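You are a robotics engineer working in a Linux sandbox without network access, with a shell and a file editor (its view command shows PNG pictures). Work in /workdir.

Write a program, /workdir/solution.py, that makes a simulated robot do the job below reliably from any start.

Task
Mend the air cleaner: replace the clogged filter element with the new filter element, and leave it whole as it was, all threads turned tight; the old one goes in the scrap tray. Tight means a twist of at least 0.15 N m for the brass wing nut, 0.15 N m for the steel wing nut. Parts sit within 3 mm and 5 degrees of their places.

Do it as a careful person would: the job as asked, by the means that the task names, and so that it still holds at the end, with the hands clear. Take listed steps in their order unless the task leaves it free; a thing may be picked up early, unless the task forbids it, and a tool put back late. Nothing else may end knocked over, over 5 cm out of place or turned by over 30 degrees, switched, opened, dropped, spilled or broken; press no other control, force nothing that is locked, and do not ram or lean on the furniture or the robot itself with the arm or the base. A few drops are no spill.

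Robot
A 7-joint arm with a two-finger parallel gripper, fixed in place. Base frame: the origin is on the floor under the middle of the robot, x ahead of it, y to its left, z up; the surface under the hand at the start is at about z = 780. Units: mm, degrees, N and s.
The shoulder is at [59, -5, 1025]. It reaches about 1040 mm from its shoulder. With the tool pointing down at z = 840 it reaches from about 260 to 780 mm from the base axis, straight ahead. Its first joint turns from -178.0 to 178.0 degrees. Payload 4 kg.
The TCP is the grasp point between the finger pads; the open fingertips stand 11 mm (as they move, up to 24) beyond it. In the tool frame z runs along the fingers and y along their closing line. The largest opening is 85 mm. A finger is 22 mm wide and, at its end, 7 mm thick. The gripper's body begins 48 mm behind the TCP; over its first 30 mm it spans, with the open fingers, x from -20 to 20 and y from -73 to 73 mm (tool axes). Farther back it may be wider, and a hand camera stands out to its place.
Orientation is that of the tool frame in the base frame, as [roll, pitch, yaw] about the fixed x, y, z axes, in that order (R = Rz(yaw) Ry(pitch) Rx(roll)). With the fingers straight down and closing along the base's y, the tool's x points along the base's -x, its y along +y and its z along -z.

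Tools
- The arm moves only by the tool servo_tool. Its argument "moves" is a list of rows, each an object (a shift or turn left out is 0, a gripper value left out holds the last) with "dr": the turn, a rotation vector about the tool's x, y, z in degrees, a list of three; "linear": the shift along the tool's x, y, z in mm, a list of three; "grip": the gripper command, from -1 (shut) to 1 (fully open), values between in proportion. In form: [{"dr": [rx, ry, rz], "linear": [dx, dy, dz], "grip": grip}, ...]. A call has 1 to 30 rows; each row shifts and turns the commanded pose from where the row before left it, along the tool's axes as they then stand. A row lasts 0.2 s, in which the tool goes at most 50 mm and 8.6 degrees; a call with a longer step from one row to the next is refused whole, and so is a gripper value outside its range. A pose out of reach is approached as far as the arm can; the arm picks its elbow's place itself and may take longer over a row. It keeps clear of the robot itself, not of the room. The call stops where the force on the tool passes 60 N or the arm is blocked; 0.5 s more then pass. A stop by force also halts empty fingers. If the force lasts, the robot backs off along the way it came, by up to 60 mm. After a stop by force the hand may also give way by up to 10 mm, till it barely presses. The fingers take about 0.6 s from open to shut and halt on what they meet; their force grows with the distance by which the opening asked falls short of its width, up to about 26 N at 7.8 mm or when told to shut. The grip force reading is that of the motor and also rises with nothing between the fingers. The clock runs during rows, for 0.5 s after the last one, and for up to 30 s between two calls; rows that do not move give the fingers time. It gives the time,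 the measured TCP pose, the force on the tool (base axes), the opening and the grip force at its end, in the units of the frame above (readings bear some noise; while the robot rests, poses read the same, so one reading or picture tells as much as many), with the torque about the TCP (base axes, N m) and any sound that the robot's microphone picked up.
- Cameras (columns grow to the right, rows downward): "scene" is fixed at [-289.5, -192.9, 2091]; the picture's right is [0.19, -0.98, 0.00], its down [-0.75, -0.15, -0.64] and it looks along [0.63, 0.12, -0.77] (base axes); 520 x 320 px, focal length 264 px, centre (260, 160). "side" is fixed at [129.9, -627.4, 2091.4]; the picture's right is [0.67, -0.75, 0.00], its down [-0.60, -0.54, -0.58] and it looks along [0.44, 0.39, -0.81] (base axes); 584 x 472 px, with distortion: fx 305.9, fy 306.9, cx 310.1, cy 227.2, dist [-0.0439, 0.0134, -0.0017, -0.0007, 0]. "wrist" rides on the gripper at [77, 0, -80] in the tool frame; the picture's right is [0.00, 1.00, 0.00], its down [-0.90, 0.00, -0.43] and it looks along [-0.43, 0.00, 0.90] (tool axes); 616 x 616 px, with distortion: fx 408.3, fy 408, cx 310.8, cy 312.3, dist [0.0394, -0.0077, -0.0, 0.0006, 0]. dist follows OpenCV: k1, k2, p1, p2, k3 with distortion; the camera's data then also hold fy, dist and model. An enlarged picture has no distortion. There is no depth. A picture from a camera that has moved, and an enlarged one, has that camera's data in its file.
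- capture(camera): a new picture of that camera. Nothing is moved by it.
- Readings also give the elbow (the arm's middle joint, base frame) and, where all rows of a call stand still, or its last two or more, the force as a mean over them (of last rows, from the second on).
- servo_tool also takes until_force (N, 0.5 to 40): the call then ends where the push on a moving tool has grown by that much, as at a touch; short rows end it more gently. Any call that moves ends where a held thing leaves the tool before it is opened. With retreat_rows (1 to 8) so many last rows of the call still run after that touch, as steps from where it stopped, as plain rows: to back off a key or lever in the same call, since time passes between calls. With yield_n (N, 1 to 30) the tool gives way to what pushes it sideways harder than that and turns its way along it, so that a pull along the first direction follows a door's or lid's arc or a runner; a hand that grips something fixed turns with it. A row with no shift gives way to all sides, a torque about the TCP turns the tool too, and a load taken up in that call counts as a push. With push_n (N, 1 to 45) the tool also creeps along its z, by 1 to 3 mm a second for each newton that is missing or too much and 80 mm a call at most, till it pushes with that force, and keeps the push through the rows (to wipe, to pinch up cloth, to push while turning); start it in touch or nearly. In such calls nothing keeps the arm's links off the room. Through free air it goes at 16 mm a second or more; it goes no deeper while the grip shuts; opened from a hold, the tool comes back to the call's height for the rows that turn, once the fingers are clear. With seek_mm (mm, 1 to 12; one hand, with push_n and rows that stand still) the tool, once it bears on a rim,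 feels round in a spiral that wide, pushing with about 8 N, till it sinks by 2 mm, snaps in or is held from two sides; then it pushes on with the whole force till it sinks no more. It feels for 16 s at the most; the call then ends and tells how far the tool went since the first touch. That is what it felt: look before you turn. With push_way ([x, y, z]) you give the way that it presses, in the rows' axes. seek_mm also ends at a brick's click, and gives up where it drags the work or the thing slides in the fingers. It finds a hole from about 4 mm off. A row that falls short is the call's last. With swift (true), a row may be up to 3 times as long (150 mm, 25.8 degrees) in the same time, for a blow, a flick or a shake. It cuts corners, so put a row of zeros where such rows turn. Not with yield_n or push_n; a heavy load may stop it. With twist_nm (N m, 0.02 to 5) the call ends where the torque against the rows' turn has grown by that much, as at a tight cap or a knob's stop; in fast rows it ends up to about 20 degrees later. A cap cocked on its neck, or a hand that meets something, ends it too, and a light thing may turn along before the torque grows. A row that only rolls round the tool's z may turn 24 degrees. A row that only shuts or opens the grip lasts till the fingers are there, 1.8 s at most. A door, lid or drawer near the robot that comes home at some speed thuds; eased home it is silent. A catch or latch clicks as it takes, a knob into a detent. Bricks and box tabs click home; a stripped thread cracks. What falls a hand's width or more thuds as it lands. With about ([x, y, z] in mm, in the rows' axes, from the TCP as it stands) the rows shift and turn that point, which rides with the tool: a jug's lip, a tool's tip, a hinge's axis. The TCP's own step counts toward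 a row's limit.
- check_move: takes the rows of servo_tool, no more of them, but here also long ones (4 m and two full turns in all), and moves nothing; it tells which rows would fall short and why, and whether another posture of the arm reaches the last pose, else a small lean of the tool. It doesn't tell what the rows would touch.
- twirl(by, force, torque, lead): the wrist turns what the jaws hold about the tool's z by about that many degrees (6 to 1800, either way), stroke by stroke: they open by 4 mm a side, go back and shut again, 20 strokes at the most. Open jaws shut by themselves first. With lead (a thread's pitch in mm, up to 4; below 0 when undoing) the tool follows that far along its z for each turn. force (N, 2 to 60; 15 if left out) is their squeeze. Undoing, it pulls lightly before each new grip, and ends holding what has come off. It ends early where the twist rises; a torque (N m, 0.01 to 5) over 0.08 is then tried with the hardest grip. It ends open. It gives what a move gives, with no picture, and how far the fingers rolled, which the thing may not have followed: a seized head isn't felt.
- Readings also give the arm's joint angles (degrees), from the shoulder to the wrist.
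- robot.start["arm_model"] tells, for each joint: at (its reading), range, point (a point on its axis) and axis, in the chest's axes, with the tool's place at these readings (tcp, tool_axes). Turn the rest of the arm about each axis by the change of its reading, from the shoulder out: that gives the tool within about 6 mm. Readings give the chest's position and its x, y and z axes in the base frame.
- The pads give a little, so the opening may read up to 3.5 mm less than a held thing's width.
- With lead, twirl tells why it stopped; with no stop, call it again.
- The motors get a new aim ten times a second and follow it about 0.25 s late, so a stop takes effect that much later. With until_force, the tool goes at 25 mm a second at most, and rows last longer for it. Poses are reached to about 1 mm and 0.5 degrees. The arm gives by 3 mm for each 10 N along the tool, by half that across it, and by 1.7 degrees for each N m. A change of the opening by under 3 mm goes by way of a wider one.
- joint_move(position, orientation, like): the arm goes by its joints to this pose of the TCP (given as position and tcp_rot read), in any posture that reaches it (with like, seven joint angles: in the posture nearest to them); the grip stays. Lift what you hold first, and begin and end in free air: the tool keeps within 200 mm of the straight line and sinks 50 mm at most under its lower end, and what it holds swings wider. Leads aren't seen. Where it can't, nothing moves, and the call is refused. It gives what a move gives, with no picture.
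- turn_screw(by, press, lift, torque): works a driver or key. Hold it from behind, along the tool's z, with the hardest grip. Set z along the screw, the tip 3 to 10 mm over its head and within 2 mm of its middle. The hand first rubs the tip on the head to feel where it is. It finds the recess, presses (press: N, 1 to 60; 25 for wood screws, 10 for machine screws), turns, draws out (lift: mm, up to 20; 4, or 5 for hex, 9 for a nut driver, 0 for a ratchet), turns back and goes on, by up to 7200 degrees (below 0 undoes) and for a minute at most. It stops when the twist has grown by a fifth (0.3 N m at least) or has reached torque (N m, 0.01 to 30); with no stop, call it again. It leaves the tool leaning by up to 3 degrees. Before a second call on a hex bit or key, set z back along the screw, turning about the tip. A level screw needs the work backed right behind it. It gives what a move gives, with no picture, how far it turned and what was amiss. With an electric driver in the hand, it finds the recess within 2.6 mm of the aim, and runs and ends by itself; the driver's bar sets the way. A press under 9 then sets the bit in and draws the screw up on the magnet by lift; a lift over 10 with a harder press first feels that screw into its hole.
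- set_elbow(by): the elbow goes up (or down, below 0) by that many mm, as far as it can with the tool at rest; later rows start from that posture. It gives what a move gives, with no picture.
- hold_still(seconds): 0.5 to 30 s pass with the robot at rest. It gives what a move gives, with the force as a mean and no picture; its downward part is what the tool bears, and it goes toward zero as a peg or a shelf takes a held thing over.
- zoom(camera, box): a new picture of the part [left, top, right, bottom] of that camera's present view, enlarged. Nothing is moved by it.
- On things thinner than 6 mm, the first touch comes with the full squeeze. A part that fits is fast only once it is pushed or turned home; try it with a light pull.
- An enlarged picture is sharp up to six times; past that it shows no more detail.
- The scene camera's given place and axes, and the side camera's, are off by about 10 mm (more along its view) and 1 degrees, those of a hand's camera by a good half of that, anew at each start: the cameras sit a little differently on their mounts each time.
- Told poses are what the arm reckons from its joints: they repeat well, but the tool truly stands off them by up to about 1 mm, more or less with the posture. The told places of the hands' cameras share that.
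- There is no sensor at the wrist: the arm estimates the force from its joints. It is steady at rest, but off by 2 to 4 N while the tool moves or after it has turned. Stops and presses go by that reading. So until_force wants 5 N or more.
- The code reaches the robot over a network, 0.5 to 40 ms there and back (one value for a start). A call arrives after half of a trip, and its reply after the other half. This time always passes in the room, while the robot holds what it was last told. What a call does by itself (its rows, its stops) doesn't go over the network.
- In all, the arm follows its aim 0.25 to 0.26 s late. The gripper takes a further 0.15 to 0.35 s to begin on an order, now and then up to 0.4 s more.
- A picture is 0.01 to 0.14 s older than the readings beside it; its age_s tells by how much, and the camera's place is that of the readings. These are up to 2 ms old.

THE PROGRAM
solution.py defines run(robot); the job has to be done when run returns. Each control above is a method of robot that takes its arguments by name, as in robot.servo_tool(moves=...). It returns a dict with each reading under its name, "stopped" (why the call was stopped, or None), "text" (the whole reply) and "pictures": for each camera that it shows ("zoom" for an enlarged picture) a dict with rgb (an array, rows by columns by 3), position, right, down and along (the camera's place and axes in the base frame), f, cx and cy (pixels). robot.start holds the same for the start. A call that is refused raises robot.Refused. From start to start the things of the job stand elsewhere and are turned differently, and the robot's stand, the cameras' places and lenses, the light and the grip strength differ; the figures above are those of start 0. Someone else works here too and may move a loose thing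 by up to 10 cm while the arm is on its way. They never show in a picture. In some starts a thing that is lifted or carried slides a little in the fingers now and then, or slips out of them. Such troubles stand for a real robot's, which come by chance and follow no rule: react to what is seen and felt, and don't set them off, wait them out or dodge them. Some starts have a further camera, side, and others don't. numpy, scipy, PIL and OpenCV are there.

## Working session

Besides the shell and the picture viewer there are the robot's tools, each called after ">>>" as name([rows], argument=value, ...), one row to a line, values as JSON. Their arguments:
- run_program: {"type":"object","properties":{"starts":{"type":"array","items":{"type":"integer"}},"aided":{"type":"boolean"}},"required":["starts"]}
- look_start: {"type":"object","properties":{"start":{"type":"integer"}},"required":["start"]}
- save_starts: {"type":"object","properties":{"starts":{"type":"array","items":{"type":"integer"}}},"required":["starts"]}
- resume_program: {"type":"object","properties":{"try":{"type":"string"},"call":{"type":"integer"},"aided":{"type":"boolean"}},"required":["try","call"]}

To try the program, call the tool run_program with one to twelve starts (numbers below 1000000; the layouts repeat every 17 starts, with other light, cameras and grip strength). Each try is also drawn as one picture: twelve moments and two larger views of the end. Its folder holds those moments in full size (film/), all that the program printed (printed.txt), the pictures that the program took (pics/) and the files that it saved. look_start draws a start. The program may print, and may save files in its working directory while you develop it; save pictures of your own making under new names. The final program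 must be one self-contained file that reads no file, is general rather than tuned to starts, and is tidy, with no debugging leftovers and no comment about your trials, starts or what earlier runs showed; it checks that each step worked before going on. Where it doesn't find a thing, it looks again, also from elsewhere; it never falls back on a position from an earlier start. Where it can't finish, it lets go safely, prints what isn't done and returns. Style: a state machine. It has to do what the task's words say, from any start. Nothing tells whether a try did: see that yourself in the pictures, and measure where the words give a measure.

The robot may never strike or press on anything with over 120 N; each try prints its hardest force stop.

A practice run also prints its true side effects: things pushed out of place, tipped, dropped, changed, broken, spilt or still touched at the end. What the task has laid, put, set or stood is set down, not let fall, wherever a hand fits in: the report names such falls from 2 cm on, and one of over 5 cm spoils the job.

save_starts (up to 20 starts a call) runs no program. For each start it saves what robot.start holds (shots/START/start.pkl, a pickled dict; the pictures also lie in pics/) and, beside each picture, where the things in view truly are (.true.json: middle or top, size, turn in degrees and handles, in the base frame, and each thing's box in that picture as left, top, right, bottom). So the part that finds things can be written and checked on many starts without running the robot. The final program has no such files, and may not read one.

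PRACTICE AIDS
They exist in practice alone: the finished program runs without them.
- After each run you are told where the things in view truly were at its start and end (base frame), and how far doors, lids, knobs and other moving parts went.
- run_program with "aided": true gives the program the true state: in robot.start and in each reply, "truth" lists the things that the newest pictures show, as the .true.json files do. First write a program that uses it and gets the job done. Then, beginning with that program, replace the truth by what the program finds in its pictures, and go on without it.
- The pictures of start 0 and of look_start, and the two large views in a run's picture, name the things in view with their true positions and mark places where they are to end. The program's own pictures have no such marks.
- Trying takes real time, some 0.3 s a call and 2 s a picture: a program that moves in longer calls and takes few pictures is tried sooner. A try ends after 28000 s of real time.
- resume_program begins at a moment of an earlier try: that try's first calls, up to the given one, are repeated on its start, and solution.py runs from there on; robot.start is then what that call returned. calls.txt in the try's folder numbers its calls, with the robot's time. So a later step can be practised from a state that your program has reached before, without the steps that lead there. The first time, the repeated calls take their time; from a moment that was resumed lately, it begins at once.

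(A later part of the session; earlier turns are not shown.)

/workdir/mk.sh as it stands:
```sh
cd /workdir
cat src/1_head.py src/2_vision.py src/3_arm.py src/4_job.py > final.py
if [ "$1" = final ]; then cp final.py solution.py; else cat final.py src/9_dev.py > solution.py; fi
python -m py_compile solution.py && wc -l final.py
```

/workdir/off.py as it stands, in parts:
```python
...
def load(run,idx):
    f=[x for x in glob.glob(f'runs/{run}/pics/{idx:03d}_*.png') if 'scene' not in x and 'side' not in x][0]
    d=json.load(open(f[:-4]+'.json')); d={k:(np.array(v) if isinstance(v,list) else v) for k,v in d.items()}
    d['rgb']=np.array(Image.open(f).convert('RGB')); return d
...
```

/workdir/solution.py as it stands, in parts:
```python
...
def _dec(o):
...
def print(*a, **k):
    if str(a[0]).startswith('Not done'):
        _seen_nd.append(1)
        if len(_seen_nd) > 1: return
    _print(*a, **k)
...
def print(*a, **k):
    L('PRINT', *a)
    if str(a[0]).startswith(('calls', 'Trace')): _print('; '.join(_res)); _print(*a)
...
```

```bash
cd /workdir && sed -n 471,900p src/4_job.py
```

```text
        part, self.held = self.part, None
        self.place[part], self.foot[part] = place, foot
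        self.arm.set_gap(open_gap(part))
        self.arm.go(self.arm.aim.shifted(-45 * self.arm.aim.axes[:, 2]), step=15)
        seen = self.sight(part, foot, 12 if place is Place.STUD else 30)
        if seen is None or (place is Place.STUD and apart(seen.foot, foot) > 3.5):
            raise Setback("it does not stand where it was put")
        self.foot[part] = seen.foot

    def lower_round(self, pose, slack):
        """Lowers the open fingers to a pose; they may meet something within slack of it."""
        if not self.arm.move(pose, step=5, until_force=10) and self.arm.position[2] > pose.position[2] + slack:
            raise Setback("the fingers do not get down round it")

    def close_in(self, part, foot, heading, lean):
        """Hovers over a part, looks at it closely, lowers the open fingers round it and grips it."""
        arm = self.arm
        hover = pad_pose(part, foot, heading, lean).raised(42)
        self.travel(hover, gap=min(part.width + 24, 85))
        if arm.position[2] > hover.position[2] + 3:
            arm.go(hover, step=5, until_force=12)
        seen = self.sight(part, foot, 10)
        if seen is None:
            raise Setback("it is not where it was")
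        if part.pitch:
            heading += wrap(seen.wings - heading, 180)
        pose = pad_pose(part, seen.foot, heading, lean)
        arm.go(pose.raised(27), gap=open_gap(part))
        self.lower_round(pose, 4)
        arm.settle(pose.at(arm.aim.position[2]))
        self.shut_on(part)
        self.note_grip(seen)

    def grip_on_stud(self, part):
        heading = self.arm.bearing(self.stud)
        if part.pitch:
            self.travel(self.overhead_pose(self.stud))
            seen = self.sight(part, self.stud_foot(part), 10)
            if seen is None:
                raise Setback("it is not seen on the stud")
            self.stud = at_height(seen.centre, self.bench_z)
            heading += wrap(seen.wings - heading + 45, 180) - 45
        self.close_in(part, self.stud_foot(part), heading, self.stud_leans(part)[0])

    def lift(self):
        """Draws the held part gently up from what it stands on, and clear of the stud if it is on it."""
        arm, part, foot = self.arm, self.held.part, self.held_face().foot
        self.place[part] = Place.HAND
        self.tight.discard(part)
        self.fallen.discard(part)
        clear = self.stud + (STUD.face + 6) * UP if apart(foot, self.stud) < part.radius else foot + 25 * UP
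        for _ in range(4):
            if apart(foot, self.stud) < 4 and self.held_face().tilt < UPRIGHT:
                arm.settle(self.holding_pose(at_height(self.stud, self.held_face().foot[2]), arm.aim.heading))
            caught = self.feel_to(clear, force=14, step=5)
            if not self.carrying():
                raise Setback("it has left the hand")
            if not caught:
                return
            arm.move(arm.aim.raised(-2))
        raise Setback("it does not come up")

    # ---- the nuts

    def turn_nut(self, part, angle, press=0.0, **options):
        """Turns the gripped nut anticlockwise by angle, following its thread; tells whether it got there."""
        arm = self.arm
        start, undone = arm.aim.heading, self.undone[part]
        self.undone[part] += angle
        goal = self.holding_pose(self.stud_foot(part) - press * UP, start + angle)
        whole = arm.move(goal, pivot=self.held.centre, **options)
        done = angle if whole else angle / 2 + wrap(arm.aim.heading - start - angle / 2)
        self.undone[part] = undone + done
        return whole

    def regrip(self, part, heading):
        """Opens, turns the hand round the nut and grips it again."""
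        self.arm.go(pad_pose(part, self.stud_foot(part), heading), gap=STROKE_GAP)
        self.shut_on(part)
        self.held = self.in_hand(Sighting(part, self.stud_foot(part) + part.face * UP, UP, 1.0))

    def comes_free(self):
        """Pulls lightly at the gripped nut and tells whether it follows."""
        arm = self.arm
        before = arm.position[2]
        arm.move(arm.aim.at(before + 4), step=2)
        return arm.position[2] - before > 1.0

    def unscrew(self, part):
        """Turns a gripped nut anticlockwise by half turns until it comes off its thread."""
        arm, bearing = self.arm, self.arm.bearing(self.stud)
        if self.undone[part] > 0.75 * part.thread_angle and self.comes_free():
            return
        for _ in range(int(part.thread_angle / 180) + 12):
            whole = self.turn_nut(part, (bearing + 90 - arm.aim.heading) % 360, twist_nm=0.8)
            if (not whole or self.undone[part] > 0.75 * part.thread_angle) and self.comes_free():
                self.note_grip(self.held_face())
                return
            if not self.gripping(part):
                raise Setback("the fingers have lost it")
            self.regrip(part, arm.aim.heading - (180 if wrap(arm.aim.heading - bearing) > 45 else 0))
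        raise Setback("it does not come off its thread")

    def is_tight(self):
        """Tells whether the nut bears enough twist, measured against the same creep with open fingers."""
        arm = self.arm
        start = arm.aim
        held = arm.twist()
        arm.move(start, gap=STROKE_GAP)
        return held - arm.twist() > ENOUGH_TWIST

    # ---- states

    def find_cleaner(self):
        """Finds the red cover in the first pictures, or else by looking round, and then its nut."""
        arm = self.arm
        arm.mount = np.zeros(6)
        z = self.bench_z + COVER.seat + 0.6 * COVER.height
        pictures = self.robot.start["pictures"]
        leads = [place for name in ("wrist", "side", "scene") if name in pictures
                 for place in find_patches(View(pictures[name]), COVER, z) if 250 < apart(place, arm.shoulder) < 850]
        leads += [arm.shoulder + 550 * unit(bearing) for bearing in (0, -35, -70, -105, 35, 70, 105)]
        if arm.position[2] < self.bench_z + 300:
            arm.go(arm.within_reach(arm.aim.at(self.bench_z + 300)), gap=85)
        for lead in leads:
            arm.swing_to(self.survey_pose(lead))
            view = arm.look()
            for place in find_patches(view, COVER, z)[:2]:
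                if apart(place, arm.shoulder) > 850:
                    continue
                if apart(place, view.origin) > 60:
                    arm.go(self.survey_pose(place))
                    view = arm.look()
                arm.white = bare_bench(View(view.picture))[0] / BENCH_GREY
                seen = self.sight(STEEL_NUT, at_height(place, self.bench_z + STEEL_NUT.seat), 40, range(-24, 25, 8))
                if seen:
                    self.stud = at_height(seen.centre, self.bench_z)
                    return State.CALIBRATE
        raise Stuck("the air cleaner was not found")

    def calibrate(self):
        """Finds how the hand's camera really sits, from views of the steel nut and a touch on the cover."""
        arm, nut = self.arm, STEEL_NUT
        bearing = arm.bearing(self.stud)
        centre = self.seat(nut) + nut.face * UP
        observations = []

        def observe(turn, back, aside, height):
            heading = bearing + turn
            position = centre + height * UP - back * unit(heading) + aside * unit(heading + 90)
            arm.go(arm.within_reach(Pose(position, heading)))
            view = arm.look(centre, 38)
            seen = find_part(view, nut, centre - nut.face * UP, 22, range(-18, 19, 6))
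            if seen:
                edges = ring_edges(view, seen.centre, UP, nut.rings[0], 1.2)
                observations.append((view.picture, view.project(edges)))
            return seen

        views = ((0, 77, 0, 130), (0, 77, 60, 70), (0, 77, -60, 70), (80, 10, 0, 70), (-80, 10, 0, 70))
        sightings = [observe(*view) for view in views]
        if len(observations) < 4 or sightings[0] is None:
            raise Setback("it was seen too seldom")
        arm.mount, centre, misfit = fit_mount(observations, centre, keep_depth=True)
        if misfit > 0.6:
            raise Setback("the views of it disagree")
        above = Pose(centre + 45 * UP, bearing + wrap(sightings[0].wings - bearing + 45, 180) - 45)
        arm.go(above, gap=26)
        if not arm.feel(centre[2] - 10, force=7, step=2):
            raise Setback("the cover under it was not felt")
        self.bench_z = arm.position[2] - TIP_LENGTH - nut.seat
        centre = at_height(centre, self.bench_z + nut.seat + nut.face)
        arm.go(above.at(centre[2] + 42), gap=60)
        arm.mount, centre, _ = fit_mount(observations, centre, keep_depth=False)
        for view in ((-90, 0, 0, 42), (0, 0, 0, 42), (90, 0, 0, 42), (0, 77, 0, 42)):
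            observe(*view)
        arm.mount, centre, misfit = fit_mount(observations, centre, keep_depth=False)
        if misfit > 0.4:
            raise Setback("the views of it disagree")
        self.stud = at_height(centre, self.bench_z)
        return State.MAP_BENCH

    def map_bench(self):
        """Finds the tray, the new element and the bare parts of the bench."""
        bench, trays, elements = BenchMap(self.stud, unit(self.arm.bearing(self.stud))), [], []
        self.arm.set_gap(85)
        for count, view in enumerate(self.surveys(self.stud), 1):
            bench.add(view)
            below = at_height(view.origin, self.bench_z)
            trays.append(spot_tray(view, below, 300, self.stud))
            elements.append(find_part(view, NEW_ELEMENT, below, 380))
            tray, score = max(trays, key=lambda found: found[1])
            element = max(filter(None, elements), key=lambda seen: seen.support, default=None)
            if count >= 5 and score > TRAY_SCORE and element:
                self.tray, self.foot[NEW_ELEMENT], self.place[NEW_ELEMENT] = tray, element.foot, Place.BENCH
                bench.finish(self.known_things())
                self.bench = bench
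                return State.NEXT_STEP
        raise Stuck("the scrap tray was not found" if element else "the new filter element was not found")

    def next_step(self):
        """Drops the steps that are done and picks the state for the next one."""
        if self.arm.twisted and not self.held:
            self.untwist()
        while self.steps and self.place[self.part] is self.goal and (
                self.goal is not Place.STUD or not self.part.pitch or self.part in self.tight):
            self.steps.pop(0)
        if not self.steps:
            return State.FINISH if self.inspected else State.INSPECT
        place, to_stud = self.place[self.part], self.goal is Place.STUD
        if place is Place.HAND:
            return State.FIT if to_stud else State.SET_DOWN
        if place is Place.STUD:
            return State.SCREW_DOWN if to_stud else State.TAKE_OFF
        return {Place.UNKNOWN: State.LOCATE, Place.AWKWARD: State.PICK_UP}.get(place, State.FETCH)

    def take_off(self):
        """Grips the topmost part on the stud, unscrews it if it is a nut, and lifts it off."""
        part = self.part
        self.grip_on_stud(part)
        if part.pitch:
            self.unscrew(part)
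        self.lift()
        return State.NEXT_STEP

    def set_down(self):
        """Sets the held part down in the tray or on a bare place of the bench."""
        arm, part = self.arm, self.part
        if self.goal is Place.TRAY:
            self.locate_tray()
            foot = self.tray + TRAY_FLOOR * UP
            pose = self.best_grip(part, foot, [self.resting_lean()])[2]
            if pose is None:
                raise Stuck("the scrap tray is out of reach")
            heading = pose.heading
        else:
            foot, heading = self.free_place(part)
        self.travel(self.resting_pose(foot, heading))
        arm.go(self.resting_pose(foot + 60 * UP, heading), step=5, until_force=12)
        if self.held.tilt > 135:     # its face looks toward the camera
            self.check_held()
        touched = (not arm.move(self.resting_pose(foot + 12 * UP, heading), step=5, until_force=10)
                   or not arm.move(self.resting_pose(foot - 12 * UP, heading), step=2, until_force=6))
        if not self.carrying():
            raise Setback("it has left the hand")
        if not touched or self.held_face().base[2] > foot[2] + 20:
            raise Setback("it did not come to rest where it should")
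        self.let_go(self.goal, foot)
        return State.NEXT_STEP

    def fetch(self):
        """Picks up a part that stands apart from the cleaner."""
        part = self.part
        self.travel(self.overhead_pose(self.foot[part]))
        seen = self.sight(part, self.foot[part], 30)
        if seen is None:
            raise Setback("it is not where it was")
        self.foot[part] = seen.foot
        pose = self.best_grip(part, seen.foot, self.stud_leans(part), seen.wings if part.pitch else None)[2]
        if pose is None:
            raise Stuck(f"the {part.name} is out of reach")
        self.close_in(part, seen.foot, pose.heading, pose.lean)
        self.lift()
        return State.NEXT_STEP

    def fit(self):
        """Lowers the held part over the stud on to its seat, or a nut on to its thread."""
        arm, part = self.arm, self.part
        self.locate_stud()
        heading = arm.bearing(self.stud) + (90 if part.pitch else 0)
        self.travel(self.holding_pose(self.stud, heading))
        if not self.check_held():
            raise Setback("it sits badly in the fingers")
        pose = self.holding_pose(self.stud + (STUD.face + 4) * UP, heading)
        arm.go(pose, step=5, until_force=10)
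        arm.settle(pose)
        rest = self.seat(part) + part.thread * UP
        for seeks_left in (2, 1, 0):
            met = self.feel_to(rest - 8 * UP, force=9)
            high = self.held_face().foot[2] - rest[2]
            if not self.carrying():
                raise Setback("it has left the hand")
            if high < 2.5 or not seeks_left:
                break
            arm.seek()
        if not met or high > 4:
            raise Setback(f"it stops {high:.1f} mm over its seat")
        if part.pitch:
            self.place[part], self.undone[part] = Place.STUD, part.thread_angle
            return State.START_THREAD
        self.let_go(Place.STUD, rest)
        return State.NEXT_STEP

    def start_thread(self):
        """Presses the gripped nut on to its thread and turns it until it has caught."""
        arm, part, bearing = self.arm, self.part, self.arm.bearing(self.stud)
        for _ in range(6):
            self.undone[part] = part.thread_angle
            self.turn_nut(part, 0, press=3)
            self.turn_nut(part, -((arm.aim.heading - bearing + 90) % 360), press=3, twist_nm=0.8)
            caught = not self.comes_free()
            self.turn_nut(part, 0)
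            if caught:
                return State.SCREW_DOWN
            self.regrip(part, arm.aim.heading + (180 if wrap(arm.aim.heading - bearing) < -45 else 0))
        raise Setback("it does not catch its thread")

    def screw_down(self):
        """Runs the nut down its thread by half turns, and near its seat in small steps, until it is tight."""
        arm, part, bearing = self.arm, self.part, self.arm.bearing(self.stud)
        if not self.held:
            self.grip_on_stud(part)
            if self.comes_free():
                return State.START_THREAD
            self.turn_nut(part, 0)
        twists = [arm.moment[2]]
        while self.undone[part] > -part.thread_angle:
            left = wrap(arm.aim.heading - bearing) + 90
            if left < 3:
                self.regrip(part, arm.aim.heading + 180)
                continue
            whole = self.turn_nut(part, -left if self.undone[part] > 540 else -min(left, 12), twist_nm=0.45)
            twists.append(arm.moment[2])
            if not whole or twists[-1] > np.median(twists) + ENOUGH_TWIST:
                if self.is_tight():
                    break
                self.shut_on(part)
        else:
            raise Setback("it does not get tight")
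        if self.undone[part] > 900:
            self.steps.insert(0, (part, Place.BENCH))
            raise Setback("it is tight well above its seat")
        self.undone[part] = 0.0
        self.tight.add(part)
        self.let_go(Place.STUD, self.seat(part))
        return State.NEXT_STEP

    def take_stock(self):
        """Gets the hand clear after a setback. A part that it does not hold is looked for anew."""
        arm, part = self.arm, self.part
        if self.carrying() and self.withdraw() and self.carrying():
            if self.goal is Place.STUD and self.setbacks[part] % 2 == 0:
                self.steps.insert(0, (part, Place.BENCH))
            return State.NEXT_STEP
        if self.place[part] is Place.HAND:
            self.foot[part] = at_height(arm.position, self.bench_z)
            self.fallen.add(part)
        elif self.place[part] is Place.STUD:
            self.foot[part] = self.stud_foot(part)
        self.place[part], self.held = Place.UNKNOWN, None
        arm.set_gap(max(arm.gap, open_gap(part)))
        if not self.withdraw():
            raise Setback("the hand is held back")
        return State.NEXT_STEP

    def locate(self):
        """Finds a part that has fallen or has been moved, and tells what it stands on."""
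        part = self.part
        self.arm.set_gap(85)
        seen = self.search(part)
        if self.goal is Place.TRAY:
            self.locate_tray()
        if seen.base[2] > self.bench_z + DISH.face / 2 and self.place_of(seen) is not Place.STUD:
            with suppress(Stuck):
                self.locate_stud()
        place = self.place[part] = self.place_of(seen)
        floors = {Place.BENCH: self.bench_z, Place.TRAY: self.bench_z + TRAY_FLOOR}
        self.foot[part] = at_height(seen.base, floors.get(place, seen.base[2]))
        if place is Place.AWKWARD:
            self.awkward = seen
        elif place is Place.STUD and part.pitch:
            self.undone[part] = max(seen.foot[2] - self.seat(part)[2], 0) / part.pitch * 360
        return State.NEXT_STEP

    def pick_up(self):
        """Grips and lifts an awkward part, which is then to be stood up on the bench."""
        arm, seen = self.arm, self.awkward
        pose, width = self.awkward_grip(seen)
        self.failed_grips.append(pose)
        # The fingers come down clear of the cover's shoulder, and then close up to it.
        clear = 9 * seen.normal if seen.part is COVER and width == COVER.width else np.zeros(3)
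        self.travel(pose.shifted(clear), gap=max(width + 16, 30))
        self.lower_round(pose.shifted(clear), 9)
        if clear.any():
            arm.move(arm.aim.shifted(-clear), step=3, until_force=8)
        arm.set_gap(0)
        if arm.gap < max(min(width, seen.part.width) - 7, COVER_WALL / 2):
            raise Setback(f"the fingers shut to {arm.gap:.0f} mm")
        self.note_grip(seen)
        self.steps.insert(0, (self.part, Place.BENCH))
        self.lift()
        self.failed_grips.clear()
        return State.NEXT_STEP

    def inspect(self):
        """Has the two things that show the finished work looked at once more."""
        self.inspected = True
        self.steps = [(OLD_ELEMENT, Place.TRAY), (STEEL_NUT, Place.STUD)]
        self.place[OLD_ELEMENT] = self.place[STEEL_NUT] = Place.UNKNOWN
        return State.NEXT_STEP

    def finish(self):
        with suppress(Setback, self.robot.Refused):
            self.travel(self.survey_pose(self.stud))
        print("Done: the new element is in, both nuts are tight and the old element is in the scrap tray.")
        return State.DONE

    def give_up(self):
        """Sets down what is held, takes the hand clear and tells what is left undone."""
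        arm = self.arm
        for part, goal in self.steps:
            print(f"Not done: the {part.name} to the {goal.name.lower()}.")
        with suppress(Setback, Stuck, self.robot.Refused):
            if self.carrying() and self.withdraw():
                self.steps.insert(0, (self.part, Place.BENCH))
                self.set_down()
        with suppress(self.robot.Refused):
            if self.carrying():
                arm.feel(self.bench_z)
            self.held = None
            arm.set_gap(max(arm.gap, open_gap(self.part)))
            self.withdraw()
        return State.DONE


def run(robot):
    Job(robot).run()
```

```bash
cd /workdir && cat src/2_vision.py
```

```text
# ---------------------------------------------------------------- seeing

UPRIGHT = 8             # a part that tilts by less is taken to stand
WHOLE_FACE = 0.58       # a face with this score shows both of its circles
CLEAR_BODY = 0.52       # an outline that stands out from its surroundings by this much is a part's
FAINT_BODY = 0.36       # this is enough if it also rests level with the bench


class View:
    """A picture with its camera. mount corrects the camera's place and axes, in its own frame."""

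    def __init__(self, picture, mount=np.zeros(6), white=np.ones(3)):
        self.picture = picture
        self.rgb = (picture["rgb"] / white).astype(np.float32)
        axes = np.array([picture["right"], picture["down"], picture["along"]], float).T
        self.origin = np.array(picture["position"], float) + axes @ mount[:3]
        self.axes = axes @ turned(mount[3:])
        self.focal = np.array([picture["f"], picture.get("fy", picture["f"])], float)
        self.middle = np.array([picture["cx"], picture["cy"]], float)
        self.distortion = np.array(picture.get("dist", np.zeros(5)), float)

    def project(self, points):
        local = (np.asarray(points, float) - self.origin) @ self.axes
        depth = np.maximum(local[..., 2], 1e-3)
        x, y = local[..., 0] / depth, local[..., 1] / depth
        k1, k2, p1, p2, k3 = self.distortion
        r2 = np.minimum(x * x + y * y, 2.5)
        gain = 1 + r2 * (k1 + r2 * (k2 + r2 * k3))
        bent = [x * gain + 2 * p1 * x * y + p2 * (r2 + 2 * x * x),
                y * gain + p1 * (r2 + 2 * y * y) + 2 * p2 * x * y]
        return np.stack(bent, -1) * self.focal + self.middle

    def rays(self, pixels):
        flat = (np.array(pixels, float).reshape(-1, 1, 2) - self.middle) / self.focal
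        flat = cv2.undistortPoints(flat, np.eye(3), self.distortion).reshape(-1, 2)
        return np.c_[flat, np.ones(len(flat))] @ self.axes.T

    def meet(self, rays, point, normal=UP):
        """Where rays from the camera meet the plane through point."""
        return self.origin + rays * ((point - self.origin) @ normal / (rays @ normal))[:, None]

    def pixel_size(self, point):
        return max((point - self.origin) @ self.axes[:, 2], 1.0) / self.focal[0]

    def sample(self, points, image=None):
        """The picture's values at a grid of points, and which of those are in view."""
        image = self.rgb if image is None else image
        u, v = np.moveaxis(self.project(points).astype(np.float32), -1, 0)
        inside = (u > 0) & (u < image.shape[1] - 1) & (v > 0) & (v < image.shape[0] - 1)
        return cv2.remap(image, u, v, cv2.INTER_LINEAR, borderMode=cv2.BORDER_REPLICATE), inside


@dataclass
class Sighting:
    part: Part
    centre: np.ndarray  # middle of the top face
    normal: np.ndarray  # the way that the top face looks
    support: float      # share of the face's edges that the picture shows
    wings: float = 0.0  # heading of a nut's wings

    @property
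    def foot(self):
        return self.centre - self.part.face * self.normal

    @property
    def middle(self):
        return self.foot + self.part.height / 2 * self.normal

    @property
    def tilt(self):
        return float(np.degrees(np.arccos(np.clip(self.normal[2], -1, 1))))

    @property
    def base(self):
        """Where it would rest, on its foot or on its side, level with its lowest point."""
        return at_height(self.foot if self.tilt < 45 else self.middle, np.vstack(self.pieces())[:, 2].min())

    def pieces(self):
        return [self.middle + piece @ frame_of(self.normal, self.wings) for piece in self.part.pieces()]

    def reversed(self):
        """The part in the same place with the ends of its barrel swapped; its outline is much the same."""
        return replace(self, centre=self.foot + (self.part.barrel - self.part.face) * self.normal, normal=-self.normal)


def plane_grid(centre, half, step, normal=UP):
    first, second, _ = frame_of(normal)
    ticks = np.arange(-int(half / step), int(half / step) + 1) * step
    return centre + ticks[None, :, None] * first + ticks[:, None, None] * second


def colour_of(rgb):
    logs = np.log(np.maximum(rgb, 0) + 4)
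    return np.concatenate([logs[..., [0, 2]] - logs[..., [1]], logs[..., [1]] - np.log(BENCH_GREY + 4)], -1)


def tint_of(rgb):
    return colour_of(rgb)[..., :2]


def likeness(rgb, part, slack=0.0):
    """How much colours look like a part's, from 0 to 1; slack allows for shadows and blur."""
    strength = np.hypot(*part.colour[:2])
    spread = np.array([0.045, 0.045, 0.22]) + strength * np.array([0.3, 0.3, 0.9]) + slack * np.array([1, 1, 2])
    colour = np.clip(colour_of(rgb), (-np.inf, -np.inf, -1.4), (1.1, np.inf, 0.6))
    return 1 / (1 + (((colour - part.colour) / spread) ** 2).sum(-1) ** 2)


def presence(rgb, part, pixel):
    """Where a picture seems to show a part, from 0 to 1. pixel is the size of a pixel in mm."""
    if part is not STEEL_NUT:
        return likeness(rgb, part)
    # Bare steel may mirror the bench's own grey, but it is brighter than the shadow round it, and sharply so.
    colour = colour_of(rgb)
    lustre, relief = (cv2.morphologyEx(colour[..., 2], kind, np.ones((2 * round(reach / pixel) + 1,) * 2))
                      for kind, reach in ((cv2.MORPH_TOPHAT, 10), (cv2.MORPH_GRADIENT, 1)))
    sharp = ndimage.maximum_filter(relief, round(9 / pixel))
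    grey = (np.linalg.norm(colour[..., :2], axis=-1) < 0.14 + 0.4 * lustre) & (colour[..., 2] > -0.35)
    return np.clip(lustre / 0.2, 0, 1) * np.clip(sharp / 0.1 - 1, 0, 1) * grey


def edge_field(image, inside):
    """Edge directions as doubled angles, so that light-to-dark and dark-to-light count alike."""
    image = cv2.GaussianBlur(image, (0, 0), 1.0)
    gx, gy = cv2.Sobel(image, cv2.CV_32F, 1, 0) / 8, cv2.Sobel(image, cv2.CV_32F, 0, 1) / 8
    xx, yy, xy = (gx * gx).sum(2), (gy * gy).sum(2), (gx * gy).sum(2)
    weight = inside / (xx + yy + 9)
    return (xx - yy) * weight, 2 * xy * weight


def correlate(image, kernel):
    return cv2.filter2D(image, -1, kernel.astype(np.float32), borderType=cv2.BORDER_CONSTANT)


def outline_score(field, weight, direction):
    """How well edges follow an outline, given as a kernel with the direction across it."""
    weight = weight / weight.sum()
    return (correlate(field[0], weight * np.cos(2 * direction))
            + correlate(field[1], weight * np.sin(2 * direction)))


def spot_face(view, part, centre, half, normal=UP):
    """The likeliest place of a part's top face in a plane, within half of centre, and its score."""
    outer, inner = part.rings
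    step = max(0.8 * view.pixel_size(centre), inner / 24, (half + outer) / 400)
    grid = plane_grid(centre, half + outer + 4 * step, step, normal)
    image, inside = view.sample(grid)
    field = edge_field(image, inside)
    reach = int(outer / step) + 2
    y, x = np.mgrid[-reach:reach + 1, -reach:reach + 1]
    radius, direction = np.hypot(x, y), np.arctan2(y, x)
    score = sum(outline_score(field, np.maximum(0, 1 - abs(radius - ring / step)), direction)
                for ring in part.rings) / 2
    band = abs(radius - (outer + inner) / 2 / step) < max(0.3 * (outer - inner) / step, 0.8)
    score = score * likeness(correlate(image, band / band.sum()), part, slack=0.15)
    score[np.linalg.norm(grid - centre, axis=-1) > half] = -1
    best = np.unravel_index(score.argmax(), score.shape)
    return grid[best], float(score[best])


def ring_edges(view, centre, normal, radius, band, count=120):
    """Points of the sharpest edge within band of a circle."""
    first, second, _ = frame_of(normal)
    angles = np.linspace(0, 2 * np.pi, count, endpoint=False)
    outward = np.outer(np.cos(angles), first) + np.outer(np.sin(angles), second)
    offsets = np.linspace(-band, band, 41)
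    strips, inside = view.sample(centre + outward[:, None] * (radius + offsets)[None, :, None])
    blur = max(1.5, 0.6 * view.pixel_size(centre) / (band / 20))
    strips = cv2.GaussianBlur(strips, (0, 0), sigmaX=blur, sigmaY=0.5, borderType=cv2.BORDER_REPLICATE)
    slope = np.linalg.norm(np.gradient(strips, axis=1), axis=2)
    peak = slope[:, 2:-2].argmax(1) + 2
    before, top, after = (slope[np.arange(count), peak + shift] for shift in (-1, 0, 1))
    good = inside.all(1) & (top > before) & (top > after) & (top > 0.1 * np.percentile(top, 75))
    found = offsets[peak] + band / 40 * (before - after) / np.minimum(before - 2 * top + after, -1e-6)
    return (centre + outward * (radius + found)[:, None])[good]


def fit_face(view, part, centre, normal=UP, loose=False):
    """Fits the face's two circles to the picture; loose also frees its height and its tilt."""
    pixel = view.pixel_size(centre)
    narrow = min(max(0.6, 2.5 * pixel), 0.45 * (part.rings[0] - part.rings[1]))
    wide = min(2.5 * narrow, 0.45 * (part.rings[0] - part.rings[1]))
    for band in (wide, wide, narrow) if loose else (wide, narrow):
        edges = [ring_edges(view, centre, normal, ring, band) for ring in part.rings]
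        radii = np.repeat(part.rings, [len(points) for points in edges])
        if len(radii) < 30:
            return Sighting(part, centre, normal, 0.0)
        rays = np.concatenate(edges) - view.origin
        frame = frame_of(normal)

        def pose(change):
            change = np.r_[change, np.zeros(5 - len(change))]
            return centre + change[:3] @ frame, turned(change[3:] @ frame[:2]) @ normal

        def misfit(change):
            middle, facing = pose(change)
            return np.linalg.norm(view.meet(rays, middle, facing) - middle, axis=1) - radii

        fit = least_squares(misfit, np.zeros(5 if loose else 2), loss="cauchy", f_scale=band / 6)
        centre, normal = pose(fit.x)
    return Sighting(part, centre, normal, float((abs(fit.fun) < narrow / 2).sum() / 240))


def wing_heading(view, part, centre):
    """Heading of the wings of an upright nut: where the colour round its hub stands out most."""
    headings = np.arange(0, 360, 2.0)
    outward = np.array([unit(heading) for heading in headings])
    ridge = np.array([(10.5, 4.5), (11.5, 6.5), (12.5, 8), (13.5, 9), (14.5, 9), (15.5, 8.5), (16, 7.5)])
    colours, _ = view.sample(centre + outward[:, None] * ridge[None, :, :1] + UP * ridge[None, :, 1:])
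    features = tint_of(colours) if part is BRASS_NUT else colour_of(colours)
    contrast = np.linalg.norm(features - np.median(features, axis=0), axis=2)
    contrast = ndimage.gaussian_filter1d(np.minimum(contrast, 0.6).mean(1), 3.5, mode="wrap")
    return float(headings[(contrast[:90] + contrast[90:]).argmax()])


def find_part(view, part, foot, half, rises=(0,)):
    """An upright part within half of foot, or None. rises are the heights to try for it."""
    tries = [spot_face(view, part, foot + (part.face + rise) * UP, half) for rise in rises]
    centre, score = max(tries, key=lambda found: found[1])
    if score < 0.3:
        return None
    seen = fit_face(view, part, centre)
    if seen.support < 0.3:
        return None
    if part.pitch:
        seen.wings = wing_heading(view, part, seen.centre)
    return seen


def crossing(origins, points):
    """The point nearest to the lines that run from origins through points."""
    ways = [(point - origin) / np.linalg.norm(point - origin) for origin, point in zip(origins, points)]
    across = [np.eye(3) - np.outer(way, way) for way in ways]
    return np.linalg.lstsq(sum(across), sum(a @ origin for a, origin in zip(across, origins)), rcond=None)[0]


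def find_standing(views, part, foot):
    """An upright part near foot, measured by its top face in views from several sides, or None."""
    found = []
    for view in views:
        seen = find_part(view, part, foot, 14 if found else 40, range(-15, 16, 5) if found else range(-30, 31, 10))
        if seen:
            found.append((view, seen.centre))
            foot = seen.foot
    if len(found) < 2:
        return None
    centre = crossing([view.origin for view, _ in found], [centre for _, centre in found])
    scores = [spot_face(view, part, centre, 1.5)[1] for view, _ in found]
    tilts = [fit_face(view, part, centre, loose=True).tilt for view, _ in found[1:]]
    if np.mean(sorted(scores)[-2:]) < WHOLE_FACE or min(tilts) > UPRIGHT:
        return None
    return find_part(found[0][0], part, centre - part.face * UP, 2)


def silhouette(view, pieces, size):
    """What convex pieces cover in a view, as a square mask of that size."""
    mask = np.zeros((size, size), np.uint8)
    for piece in pieces:
        pixels = (view.project(piece) + 0.5) * size / view.rgb.shape[1::-1] - 0.5
        cv2.fillConvexPoly(mask, cv2.convexHull(np.clip(pixels * 16, -3e4, 3e4).astype(np.int32)), 1, shift=4)
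    return mask > 0


def find_patches(view, part, z, others=()):
    """Places at height z of patches of about a part's look and size, the best match first.

    others are the pieces of things that are known to be something else.
    """
    alike = presence(cv2.GaussianBlur(view.rgb, (0, 0), 1.0), part, abs(view.origin[2] - z) / view.focal[0]) > 0.5
    if others:
        alike &= ~silhouette(view, others, len(alike))
    count, _, stats, middles = cv2.connectedComponentsWithStats(alike.astype(np.uint8))
    found = []
    for label in range(1, count):
        ray = view.rays(middles[label])
        if ray[0, 2] < -0.2:
            place = view.meet(ray, z * UP)[0]
            pixel = view.pixel_size(place)
            size = stats[label, cv2.CC_STAT_AREA] * pixel ** 2 / (part.width * max(part.height, part.radius))
            length = stats[label, [cv2.CC_STAT_WIDTH, cv2.CC_STAT_HEIGHT]].max() * pixel
            if 0.15 < size < 5 and length < 2.2 * max(part.height, 2 * part.radius):
                found.append((abs(np.log(size / 1.3)), place))
    return [place for _, place in sorted(found, key=lambda item: item[0])]


def fit_body(views, part, near, others, floor):
    """A part in any attitude near a point, by the pose whose outline best covers its colour; or None."""
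    leads = [(view.origin, min(patches, key=lambda place: apart(place, near))) for view in views
             if (patches := find_patches(view, part, near[2], others))]
    if len(leads) < 2:
        return None
    start, pieces, size = crossing(*zip(*leads)), part.pieces(), 200
    maps = []
    for view in views:
        pixel = view.pixel_size(start) * len(view.rgb) / size
        alike = presence(cv2.resize(view.rgb, (size, size), interpolation=cv2.INTER_AREA), part, pixel)
        gain = alike - 0.5 * cv2.GaussianBlur(alike, (0, 0), 5 / pixel) - 0.25
        known = silhouette(view, others, size)
        maps.append((view, np.where(known, -0.03, gain) * pixel ** 2, alike, ~known))

    def pose(values, axes):
        return start + values[:3], turned(3 * values[3:]) @ axes

    def covered(view, middle, axes):
        return silhouette(view, [middle + piece @ axes for piece in pieces], size)

    def improve(values, axes, step, tries):
        def cost(trial):
            return -sum(gain[covered(view, *pose(trial, axes))].sum() for view, gain, _, _ in maps)

        simplex = values + np.vstack([np.zeros(6), step * np.eye(6)])
        fit = minimize(cost, values, method="Nelder-Mead", options={"initial_simplex": simplex, "maxfev": tries})
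        return fit.fun, fit.x, axes

    fits = [improve(np.zeros(6), frame_of(turned(tilt * unit(heading)) @ UP, heading), 5, 90)
            for tilt in (0, 45, 90, 130, 180) for heading in range(0, 360 if tilt % 180 else 180, 45)]
    for step, keep in ((3, 4), (2, 2), (1, 1)):
        fits = [improve(values, axes, step, 250) for _, values, axes in sorted(fits, key=lambda fit: fit[0])[:keep]]
    middle, axes = pose(*fits[0][1:])
    contrasts = []
    for view, _, alike, unknown in maps:
        inside = covered(view, middle, axes)
        around = ndimage.binary_dilation(inside, iterations=6) & ~inside
        contrasts.append(alike[inside & unknown].sum() / max((inside & unknown).sum(), 0.5 * inside.sum(), 1)
                         - alike[around & unknown].sum() / max(around.sum(), 1))
    centre = middle + (part.face - part.height / 2) * axes[2]
    seen = Sighting(part, centre, axes[2], float(np.mean(contrasts)), heading_of(axes[0]))
    return seen if seen.support > (FAINT_BODY if abs(seen.base[2] - floor) < 5 else CLEAR_BODY) else None


def spot_tray(view, near, half, housing):
    """The likeliest place of the tray's square rim within half of near, off the housing, and its score."""
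    step = 2.0
    grid = plane_grid(near + TRAY_HEIGHT * UP, half + 0.75 * TRAY_SIDE, step)
    field = edge_field(*view.sample(grid))
    allowed = ((np.linalg.norm(grid[..., :2] - near[:2], axis=-1) < half)
               & (np.linalg.norm(grid[..., :2] - housing[:2], axis=-1) > TRAY_SIDE))
    reach = int(0.72 * TRAY_SIDE / step)
    y, x = np.mgrid[-reach:reach + 1, -reach:reach + 1] * step
    best = np.zeros(allowed.shape)
    for angle in np.radians(np.arange(0, 90, 3.0)):
        a, b = x * np.cos(angle) + y * np.sin(angle), y * np.cos(angle) - x * np.sin(angle)
        sides = [outline_score(field, np.maximum(0, 1 - abs(across - sign * (TRAY_SIDE / 2 - 1)) / 3.5)
                               * (abs(along) < 0.4 * TRAY_SIDE), direction)
                 for across, along, direction in ((a, b, angle), (b, a, angle + np.pi / 2)) for sign in (1, -1)]
        best = np.maximum(best, allowed * (np.mean(sides, 0) + np.min(sides, 0)) / 2)
    return at_height(grid[np.unravel_index(best.argmax(), best.shape)], near[2]), float(best.max())


def bare_bench(view):
    """The bench's colour, and a mask of the pixels that show it: wide, even and of one colour."""
    smooth = cv2.GaussianBlur(view.rgb, (0, 0), 2.0)
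    logs = np.log(smooth + 8)
    slope = np.hypot(cv2.Sobel(logs, cv2.CV_32F, 1, 0), cv2.Sobel(logs, cv2.CV_32F, 0, 1)).max(2) / 8
    even = (slope < 0.014) & (np.linalg.norm(tint_of(smooth), axis=-1) < 0.35)
    even = ndimage.binary_opening(even, iterations=2)
    labels, _ = ndimage.label(even)
    sizes = np.bincount(labels[even], minlength=1)
    widest = labels == sizes.argmax()
    colour = np.median(smooth[widest], axis=0)
    alike = np.linalg.norm(tint_of(smooth) - tint_of(colour), axis=-1) < 0.1
    return colour, widest & alike


def fit_mount(observations, centre, keep_depth):
    """The camera's mount and the steel nut's place, from the edges of its hub in many pictures.

    Views with an upright tool cannot tell the camera's place along the tool from the nut's
    height, so either that place (keep_depth) or the height is held at its given value.
    """
    bare = [(dict(picture, rgb=np.zeros((1, 1, 3))), pixels) for picture, pixels in observations]
    tool_axis = -View(bare[0][0]).axes[2]

    def misfit(values):
        mount, middle, radius = values[:6], values[6:9], values[9]
        parts = []
        for picture, pixels in bare:
            view = View(picture, mount)
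            parts.append(np.linalg.norm(view.meet(view.rays(pixels), middle) - middle, axis=1) - radius)
        held = mount[:3] @ tool_axis if keep_depth else middle[2] - centre[2]
        return np.concatenate(parts + [mount[:3] / 60, mount[3:] / 6, [held] * 40])

    values = np.r_[np.zeros(6), centre, STEEL_NUT.rings[0]]
    values = least_squares(misfit, values, loss="soft_l1", f_scale=0.5).x
    fit = least_squares(misfit, values, loss="cauchy", f_scale=0.2)
    return fit.x[:6], fit.x[6:9], float(np.median(abs(fit.fun)))
```

```bash
cd /workdir && cat src/9_dev.py | head -150; cat res2.py; cat ed.py; cat fl.py; ls runs | tail -20; ls runs/036_start2 | head -30
```

```text
# ---- DEV ONLY
import traceback, time as _time
_LOG = open('log.txt', 'w')
def L(*a):
    _LOG.write(' '.join(map(str, a)) + '\n'); _LOG.flush()
np.set_printoptions(precision=2, suppress=True, linewidth=200)
_KEYS = ('steel', 'cover', 'brass', 'plate', 'sleeve', 'clogged', 'new f', 'housing', 'tray')
_CALL = None
class Spy:
    def __init__(s, robot):
        s._r = robot; s.start = robot.start; s.Refused = robot.Refused; s.n = 0; s.pics = 0; s.T = {}
    def __getattr__(s, name):
        def call(**k):
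            s.n += 1
            r = (_CALL(s, name, k) if _CALL else None) or getattr(s._r, name)(**k)
            if name in ('zoom', 'capture'):
                s.pics += 1
                L(f'#{s.n} {name} pic{s.pics}', k.get('box', ''))
            else:
                m = k.get('moves', [])
                d = ''
                if m:
                    d = 'n%d lin%s dr%s' % (len(m), np.sum([x.get('linear', [0, 0, 0]) for x in m], 0).round(1).tolist(), np.sum([x.get('dr', [0, 0, 0]) for x in m], 0).round(1).tolist())
                    g = [round((x['grip'] + 1) * 42.5) for x in m if 'grip' in x]
                    d += f' g{g}' if g else ''
                o = {a: b for a, b in k.items() if a != 'moves'}
                extra = [l for l in r['text'].split('\n') if not l.startswith(('time', 'position', 'tcp_rot', 'wrist_force', 'moment', 'finger_', 'joint', 'elbow', 'chest', 'mean force'))]
                L(f"#{s.n} {name[:5]} t{r['time']:.0f} {d} {o or ''} p{r['position']} r{r['tcp_rot']} F{r['wrist_force']} Mz{r['moment'][2]} gap{r['finger_gap']} J3,7 {r['joint angles'][2]:.0f},{r['joint angles'][4]:.0f},{r['joint angles'][6]:.0f}", ('STOP[%s]' % r['stopped']) if r['stopped'] else '', ' | '.join(l for l in extra if not l.startswith('stopped')))
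            for t in r.get('truth', []) or []:
                if any(q in t['name'] for q in _KEYS) and 'centre' in t:
                    v = (t['centre'][:2], t['foot_top_z'][0], t['yaw'], t['tilt'])
                    if s.T.get(t['name']) != v:
                        s.T[t['name']] = v; L('      TRUE', t['name'], *v)
            return r
        return call
def _wrap(owner, name, fmt):
    f = owner[name] if isinstance(owner, dict) else getattr(owner, name)
    def g(*a, **k):
        r = f(*a, **k)
        L('   ', name, fmt(r, *a, **k))
        return r
    if isinstance(owner, dict): owner[name] = g
    else: setattr(owner, name, g)
_S = lambda s: s and f'{s.part.name} foot{s.foot} tilt{s.tilt:.1f} sup{s.support:.2f} w{s.wings:.0f}'
_sc = [0.]
_sf = spot_face
def spot_face(*a, **k):
    r = _sf(*a, **k); _sc.append(r[1])
    if a[3] == 1.5: L('    score', round(r[1], 2))
    return r
_fp = find_part
_FINDS = open('finds.pkl', 'wb')
def find_part(v, p, *a, **k):
    import pickle
    del _sc[1:]
    r = _fp(v, p, *a, **k)
    L('    find_part', _S(r) or p.name + ' NONE', f'sc{max(_sc):.2f}')
    pickle.dump((_SPY[0].pics, p.name, a, k, r and (r.centre, r.support), max(_sc)), _FINDS); _FINDS.flush()
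    return r
_SPY = []
_VIEWS = open('views.pkl', 'wb')
_lk = Arm.look
def _look(self, *a, **k):
    import pickle
    v = _lk(self, *a, **k)
    pickle.dump((_SPY[0].pics, {k: x for k, x in v.picture.items() if k != 'rgb'}, self.mount, self.white, self.position, self.axes), _VIEWS); _VIEWS.flush()
    return v
Arm.look = _look
_wrap(globals(), 'fit_mount', lambda r, *a, **k: r)
_wrap(globals(), 'spot_tray', lambda r, *a, **k: r)
_H = lambda r, j, *a: f'{r} {j.held.centre} sup{j.held.support:.2f} lean{j.upright_lean():.1f} loose{j.first_look.centre}{j.first_look.normal}'
_wrap(Job, 'note_grip', _H); _wrap(Job, 'check_held', _H)
_wrap(Job, 'parking_place', lambda r, *a: r)
_wrap(Job, 'examine', lambda r, j, p, f: f'{f} -> {_S(r)}')
_wrap(Job, 'face_score', lambda r, *a: round(r, 2))
_wrap(Job, 'awkward_grip', lambda r, *a: r)
_wrap(Job, 'place_of', lambda r, *a: r)
_wrap(globals(), 'fit_body', lambda r, *a: r and f'{_S(r)} mid{r.middle} toward{heading_of(r.normal):.0f} base{r.base[2]:.1f}')
_wrap(globals(), 'find_standing', lambda r, *a: _S(r))
_ff = fit_face
def fit_face(*a, **k):
    r = _ff(*a, **k)
    if k.get('loose'): L('    loose', _S(r))
    return r
_wrap(Job, 'is_tight', lambda r, j: f'{r} undone{j.undone[j.part]:.0f}')
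_wrap(Job, 'comes_free', lambda r, j: f'{r} undone{j.undone[j.part]:.0f}')
_wrap(Job, 'feel_to', lambda r, j, *a, **k: f'{r} foot{j.held_face().foot}')
_wrap(BenchMap, 'still_bare', lambda r, *a: r)
_wrap(Arm, 'twist', lambda r, *a: round(r, 2))
import pickle as _pk, zlib as _z, base64 as _b64
def _enc(o):
    if isinstance(o, Part): return ('@P', o.name)
    if isinstance(o, Enum): return ('@E', type(o).__name__, o.name)
    if isinstance(o, Counter): return ('@C', [(_enc(k), v) for k, v in o.items()])
    if isinstance(o, dict): return ('@D', [(_enc(k), _enc(v)) for k, v in o.items()])
    if isinstance(o, (list, tuple, set)): return ('@L', type(o).__name__, [_enc(x) for x in o])
    if type(o).__name__ in ('Job', 'Arm', 'BenchMap', 'Pose', 'Sighting'):
        return ('@O', type(o).__name__, {k: _enc(np.zeros(v.shape[:2] + (3,), np.uint8) if 0 else v) for k, v in o.__dict__.items() if k != 'robot'})
    if isinstance(o, np.ndarray) and o.dtype == np.uint8 and o.ndim == 3: return ('@Z', o.shape)
    return o
def _dec(o):
    if not (isinstance(o, tuple) and o and isinstance(o[0], str) and o[0][:1] == '@'): return o
    k = o[0]
    if k == '@P': return [v for v in globals().values() if isinstance(v, Part) and v.name == o[1]][0]
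    if k == '@E': return globals()[o[1]][o[2]]
    if k == '@C': return Counter({_dec(a): b for a, b in o[1]})
    if k == '@D': return {_dec(a): _dec(b) for a, b in o[1]}
    if k == '@L': return {'list': list, 'tuple': tuple, 'set': set}[o[1]](_dec(x) for x in o[2])
    if k == '@Z': return np.zeros(o[1], np.uint8)
    x = object.__new__(globals()[o[1]]); x.__dict__.update({a: _dec(b) for a, b in o[2].items()}); return x
_RESUME = None
_HOOK = None
for _st in State:
    if hasattr(Job, _st.name.lower()):
        def _mk(f, n):
            def g(self):
                if n != 'NEXT_STEP':
                    L('==', n, _time.strftime('%H:%M:%S'), self.steps[0][0].name if self.steps else '', 'call', self.robot.n, 'bench', round(self.bench_z, 1), 'stud', self.stud)
                    if self.bench: open(f'st_{self.robot.n}_{n}.z', 'wb').write(_z.compress(_pk.dumps((n, _enc(self)))))
                try:
                    r = _HOOK(self, n) if _HOOK else None
                    return r or f(self)
                except Exception as e:
                    L('!!', type(e).__name__, e); raise
            return g
        setattr(Job, _st.name.lower(), _mk(getattr(Job, _st.name.lower()), _st.name))
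_print = print
_seen_nd = []
def print(*a, **k):
    if str(a[0]).startswith('Not done'):
        _seen_nd.append(1)
        if len(_seen_nd) > 1: return
    _print(*a, **k)
def run(robot):
    spy = Spy(robot); _SPY.append(spy)
    try:
        if _RESUME:
            n, e = _pk.loads(_z.decompress(_b64.b64decode(_RESUME))); job = _dec(e); job.robot = job.arm.robot = spy; spy.n = _RESUME_CALL
            real = Job.find_cleaner
            def first(self):
                Job.find_cleaner = real; return State[n]
            Job.find_cleaner = first
        else: job = Job(spy)
        job.run()
    except Exception:
        L(traceback.format_exc()); print(traceback.format_exc()[-900:])
    print('calls', spy.n, 'pics', spy.pics, 'cpu', round(_time.process_time()))
# usage: python res2.py run:call:STATE ...   (several resume points in one build; stops once the part is dealt with)
import sys,base64,os,re
os.system('sh mk.sh')
L=[]
for a in sys.argv[1:]:
    r,c,s=a.split(':'); L.append((int(c),base64.b64encode(open(f'runs/{r}/st_{c}_{s}.z','rb').read())))
    log=open(f'runs/{r}/log.txt').read()
    print(r,'real call',int(c)+sum(int(n)<=int(c) for n in re.findall(r'^#(\d+) .*FORCED',log,re.M)))
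open('solution.py','a').write(f'''
_RESUMES={L!r}
_run0=run
def run(robot):
    global _RESUME,_RESUME_CALL
    def d(x):
        j=_dec(_pk.loads(_z.decompress(_b64.b64decode(x[1])))[1]); return np.linalg.norm(j.arm.position-robot.start['position'])
    _RESUME_CALL,_RESUME=min(_RESUMES,key=d); _run0(robot)
_first=[]
def _HOOK(job,n):
    if not _first and n!='FIND_CLEANER':
        _first.append(job.part); job.bench.finish(job.known_things()); job.arm.twisted=False; job.setbacks.clear()
    if _first and n in ('TAKE_OFF','FETCH','START_THREAD') and (job.part is not _first[0] or n=='START_THREAD'):
        print('RECOVERED',_first[0].name,[v for k,v in job.robot.T.items() if _first[0].name in k]); return State.DONE
    if n=='GIVE_UP': print('LIES',[v for k,v in job.robot.T.items() if job.part.name in k])
''')
def sub(f,a,b):
    f='src/'+{1:'1_head',2:'2_vision',3:'3_arm',4:'4_job',9:'9_dev'}[f]+'.py'
    s=open(f).read(); assert s.count(a)==1,(f,a[:60],s.count(a)); open(f,'w').write(s.replace(a,b))
def between(f,a,z,b):
    f='src/'+{1:'1_head',2:'2_vision',3:'3_arm',4:'4_job',9:'9_dev'}[f]+'.py'
    s=open(f).read(); assert s.count(a)==1,(f,a,s.count(a)); i=s.index(a); j=s.index(z,i); open(f,'w').write(s[:i]+b+s[j:])
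# usage: fl.py run call -> digest of the recovery that ended at that call
import sys,re
run,call=sys.argv[1],int(sys.argv[2]); L=open(f'runs/{run}/log.txt').read().split('\n')
end=max(i for i,l in enumerate(L) if l.startswith('RESULT') and f'call {call}' in l)
beg=max(i for i in range(end) if L[i].startswith('#') and 'FORCED' in L[i])
out=[];last=''
for l in L[beg:end]:
    if l.startswith('#') and 'servo' in l: last=l
    l=re.sub(r'np.float64|Pose\(position=array|, roll=0.0\)|Place\.|red |wing nut ','',l); l=re.sub(r'(\d\.\d)\d+',r'\1',l); l=re.sub(r'\s+',' ',l).strip()
    if l.startswith('examine') and not l.endswith('None'): out.append(l.split('-> ')[1])
    elif l.startswith('examine'): out.append('x')
    elif l.startswith(('awkward_grip','place_of')): out.append(l.split(' ',1)[1])
    elif l.startswith('== LOCATE'): out.append('\nL'+re.search(r'call (\d+)',l)[1])
    elif l.startswith('!!'): out.append(l[3:50].replace('Setback ','!')+' @'+re.search(r' p(\[.*?\])',last)[1]+re.search(r'gap[\d.]+',last)[0])
print(run,call,' '.join(out).replace('x x x x','4x')[:int(sys.argv[3]) if len(sys.argv)>3 else 700])
027_start3
028_start6
029_start13
030_start12
031_start0
032_start1
033_start3
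034_start3
035_start11
035_start14
035_start15
035_start2
035_start5
035_start9
036_start11
036_start14
036_start15
036_start2
036_start5
036_start9
calls.txt
film
film.png
finds.pkl
log.txt
pics
printed.txt
solution.py
st_104_SET_DOWN.z
st_115_TAKE_OFF.z
st_163_SET_DOWN.z
st_174_FETCH.z
st_185_FIT.z
st_188_TAKE_STOCK.z
st_189_LOCATE.z
st_196_PICK_UP.z
st_199_TAKE_STOCK.z
st_202_LOCATE.z
st_209_PICK_UP.z
st_211_TAKE_STOCK.z
st_213_LOCATE.z
st_220_PICK_UP.z
st_223_TAKE_STOCK.z
st_226_LOCATE.z
st_233_PICK_UP.z
st_236_TAKE_STOCK.z
st_239_LOCATE.z
st_246_PICK_UP.z
st_249_TAKE_STOCK.z
st_251_LOCATE.z
```

```bash
cd /workdir && sh mk.sh && cat > t21.py <<'E'
import sys,glob,pickle,zlib,os
os.makedirs('/tmp/w',exist_ok=True); here=os.getcwd(); os.chdir('/tmp/w')
exec(open(here+'/solution.py').read()); os.chdir(here)
tiles=[]
for r in sys.argv[1:]:
    f=sorted(glob.glob(f'runs/{r}/st_*'),key=lambda s:int(s.split('st_')[-1].split('_')[0]))[0]
    n,e=pickle.loads(zlib.decompress(open(f,'rb').read())); j=_dec(e); b=j.bench
    c=b.bare.shape[0]//2; k=36
    im=np.dstack([b.bare*200+30]*3).astype(np.uint8)[c-k:c+k+1,c-k:c+k+1]
    im=cv2.resize(im,None,fx=4,fy=4,interpolation=cv2.INTER_NEAREST)
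    cv2.circle(im,(k*4+2,k*4+2),int(96/6*4),(0,0,255),1)
    tiles.append(im)
cv2.imwrite('v/m.png',np.vstack([np.hstack(tiles[:3]),np.hstack(tiles[3:6])]))
E
python t21.py 036_start2 036_start5 036_start9 036_start11 036_start14 036_start15; ls runs/036_start2/pics | head -30; python - <<'E'
import json,glob
f=sorted(glob.glob('/workdir/shots/2/*.true.json')+glob.glob('/workdir/shots/2/pics/*.true.json'))
print(f)
d=json.load(open(f[0]))
for t in (d if isinstance(d,list) else d.get('things',d)):
    if 'hous' in t['name'] or 'clean' in t['name']: print(t)
E
```

```text
1690 final.py
000_scene.json
000_scene.png
000_side.json
000_side.png
000_wrist.json
000_wrist.png
003_wrist.json
003_wrist.png
004_zoom.json
004_zoom.png
006_zoom.json
006_zoom.png
008_zoom.json
008_zoom.png
011_zoom.json
011_zoom.png
013_zoom.json
013_zoom.png
016_zoom.json
016_zoom.png
022_zoom.json
022_zoom.png
025_zoom.json
025_zoom.png
027_zoom.json
027_zoom.png
030_zoom.json
030_zoom.png
033_wrist.json
033_wrist.png
['/workdir/shots/2/pics/000_scene.true.json', '/workdir/shots/2/pics/000_side.true.json', '/workdir/shots/2/pics/000_wrist.true.json']
```

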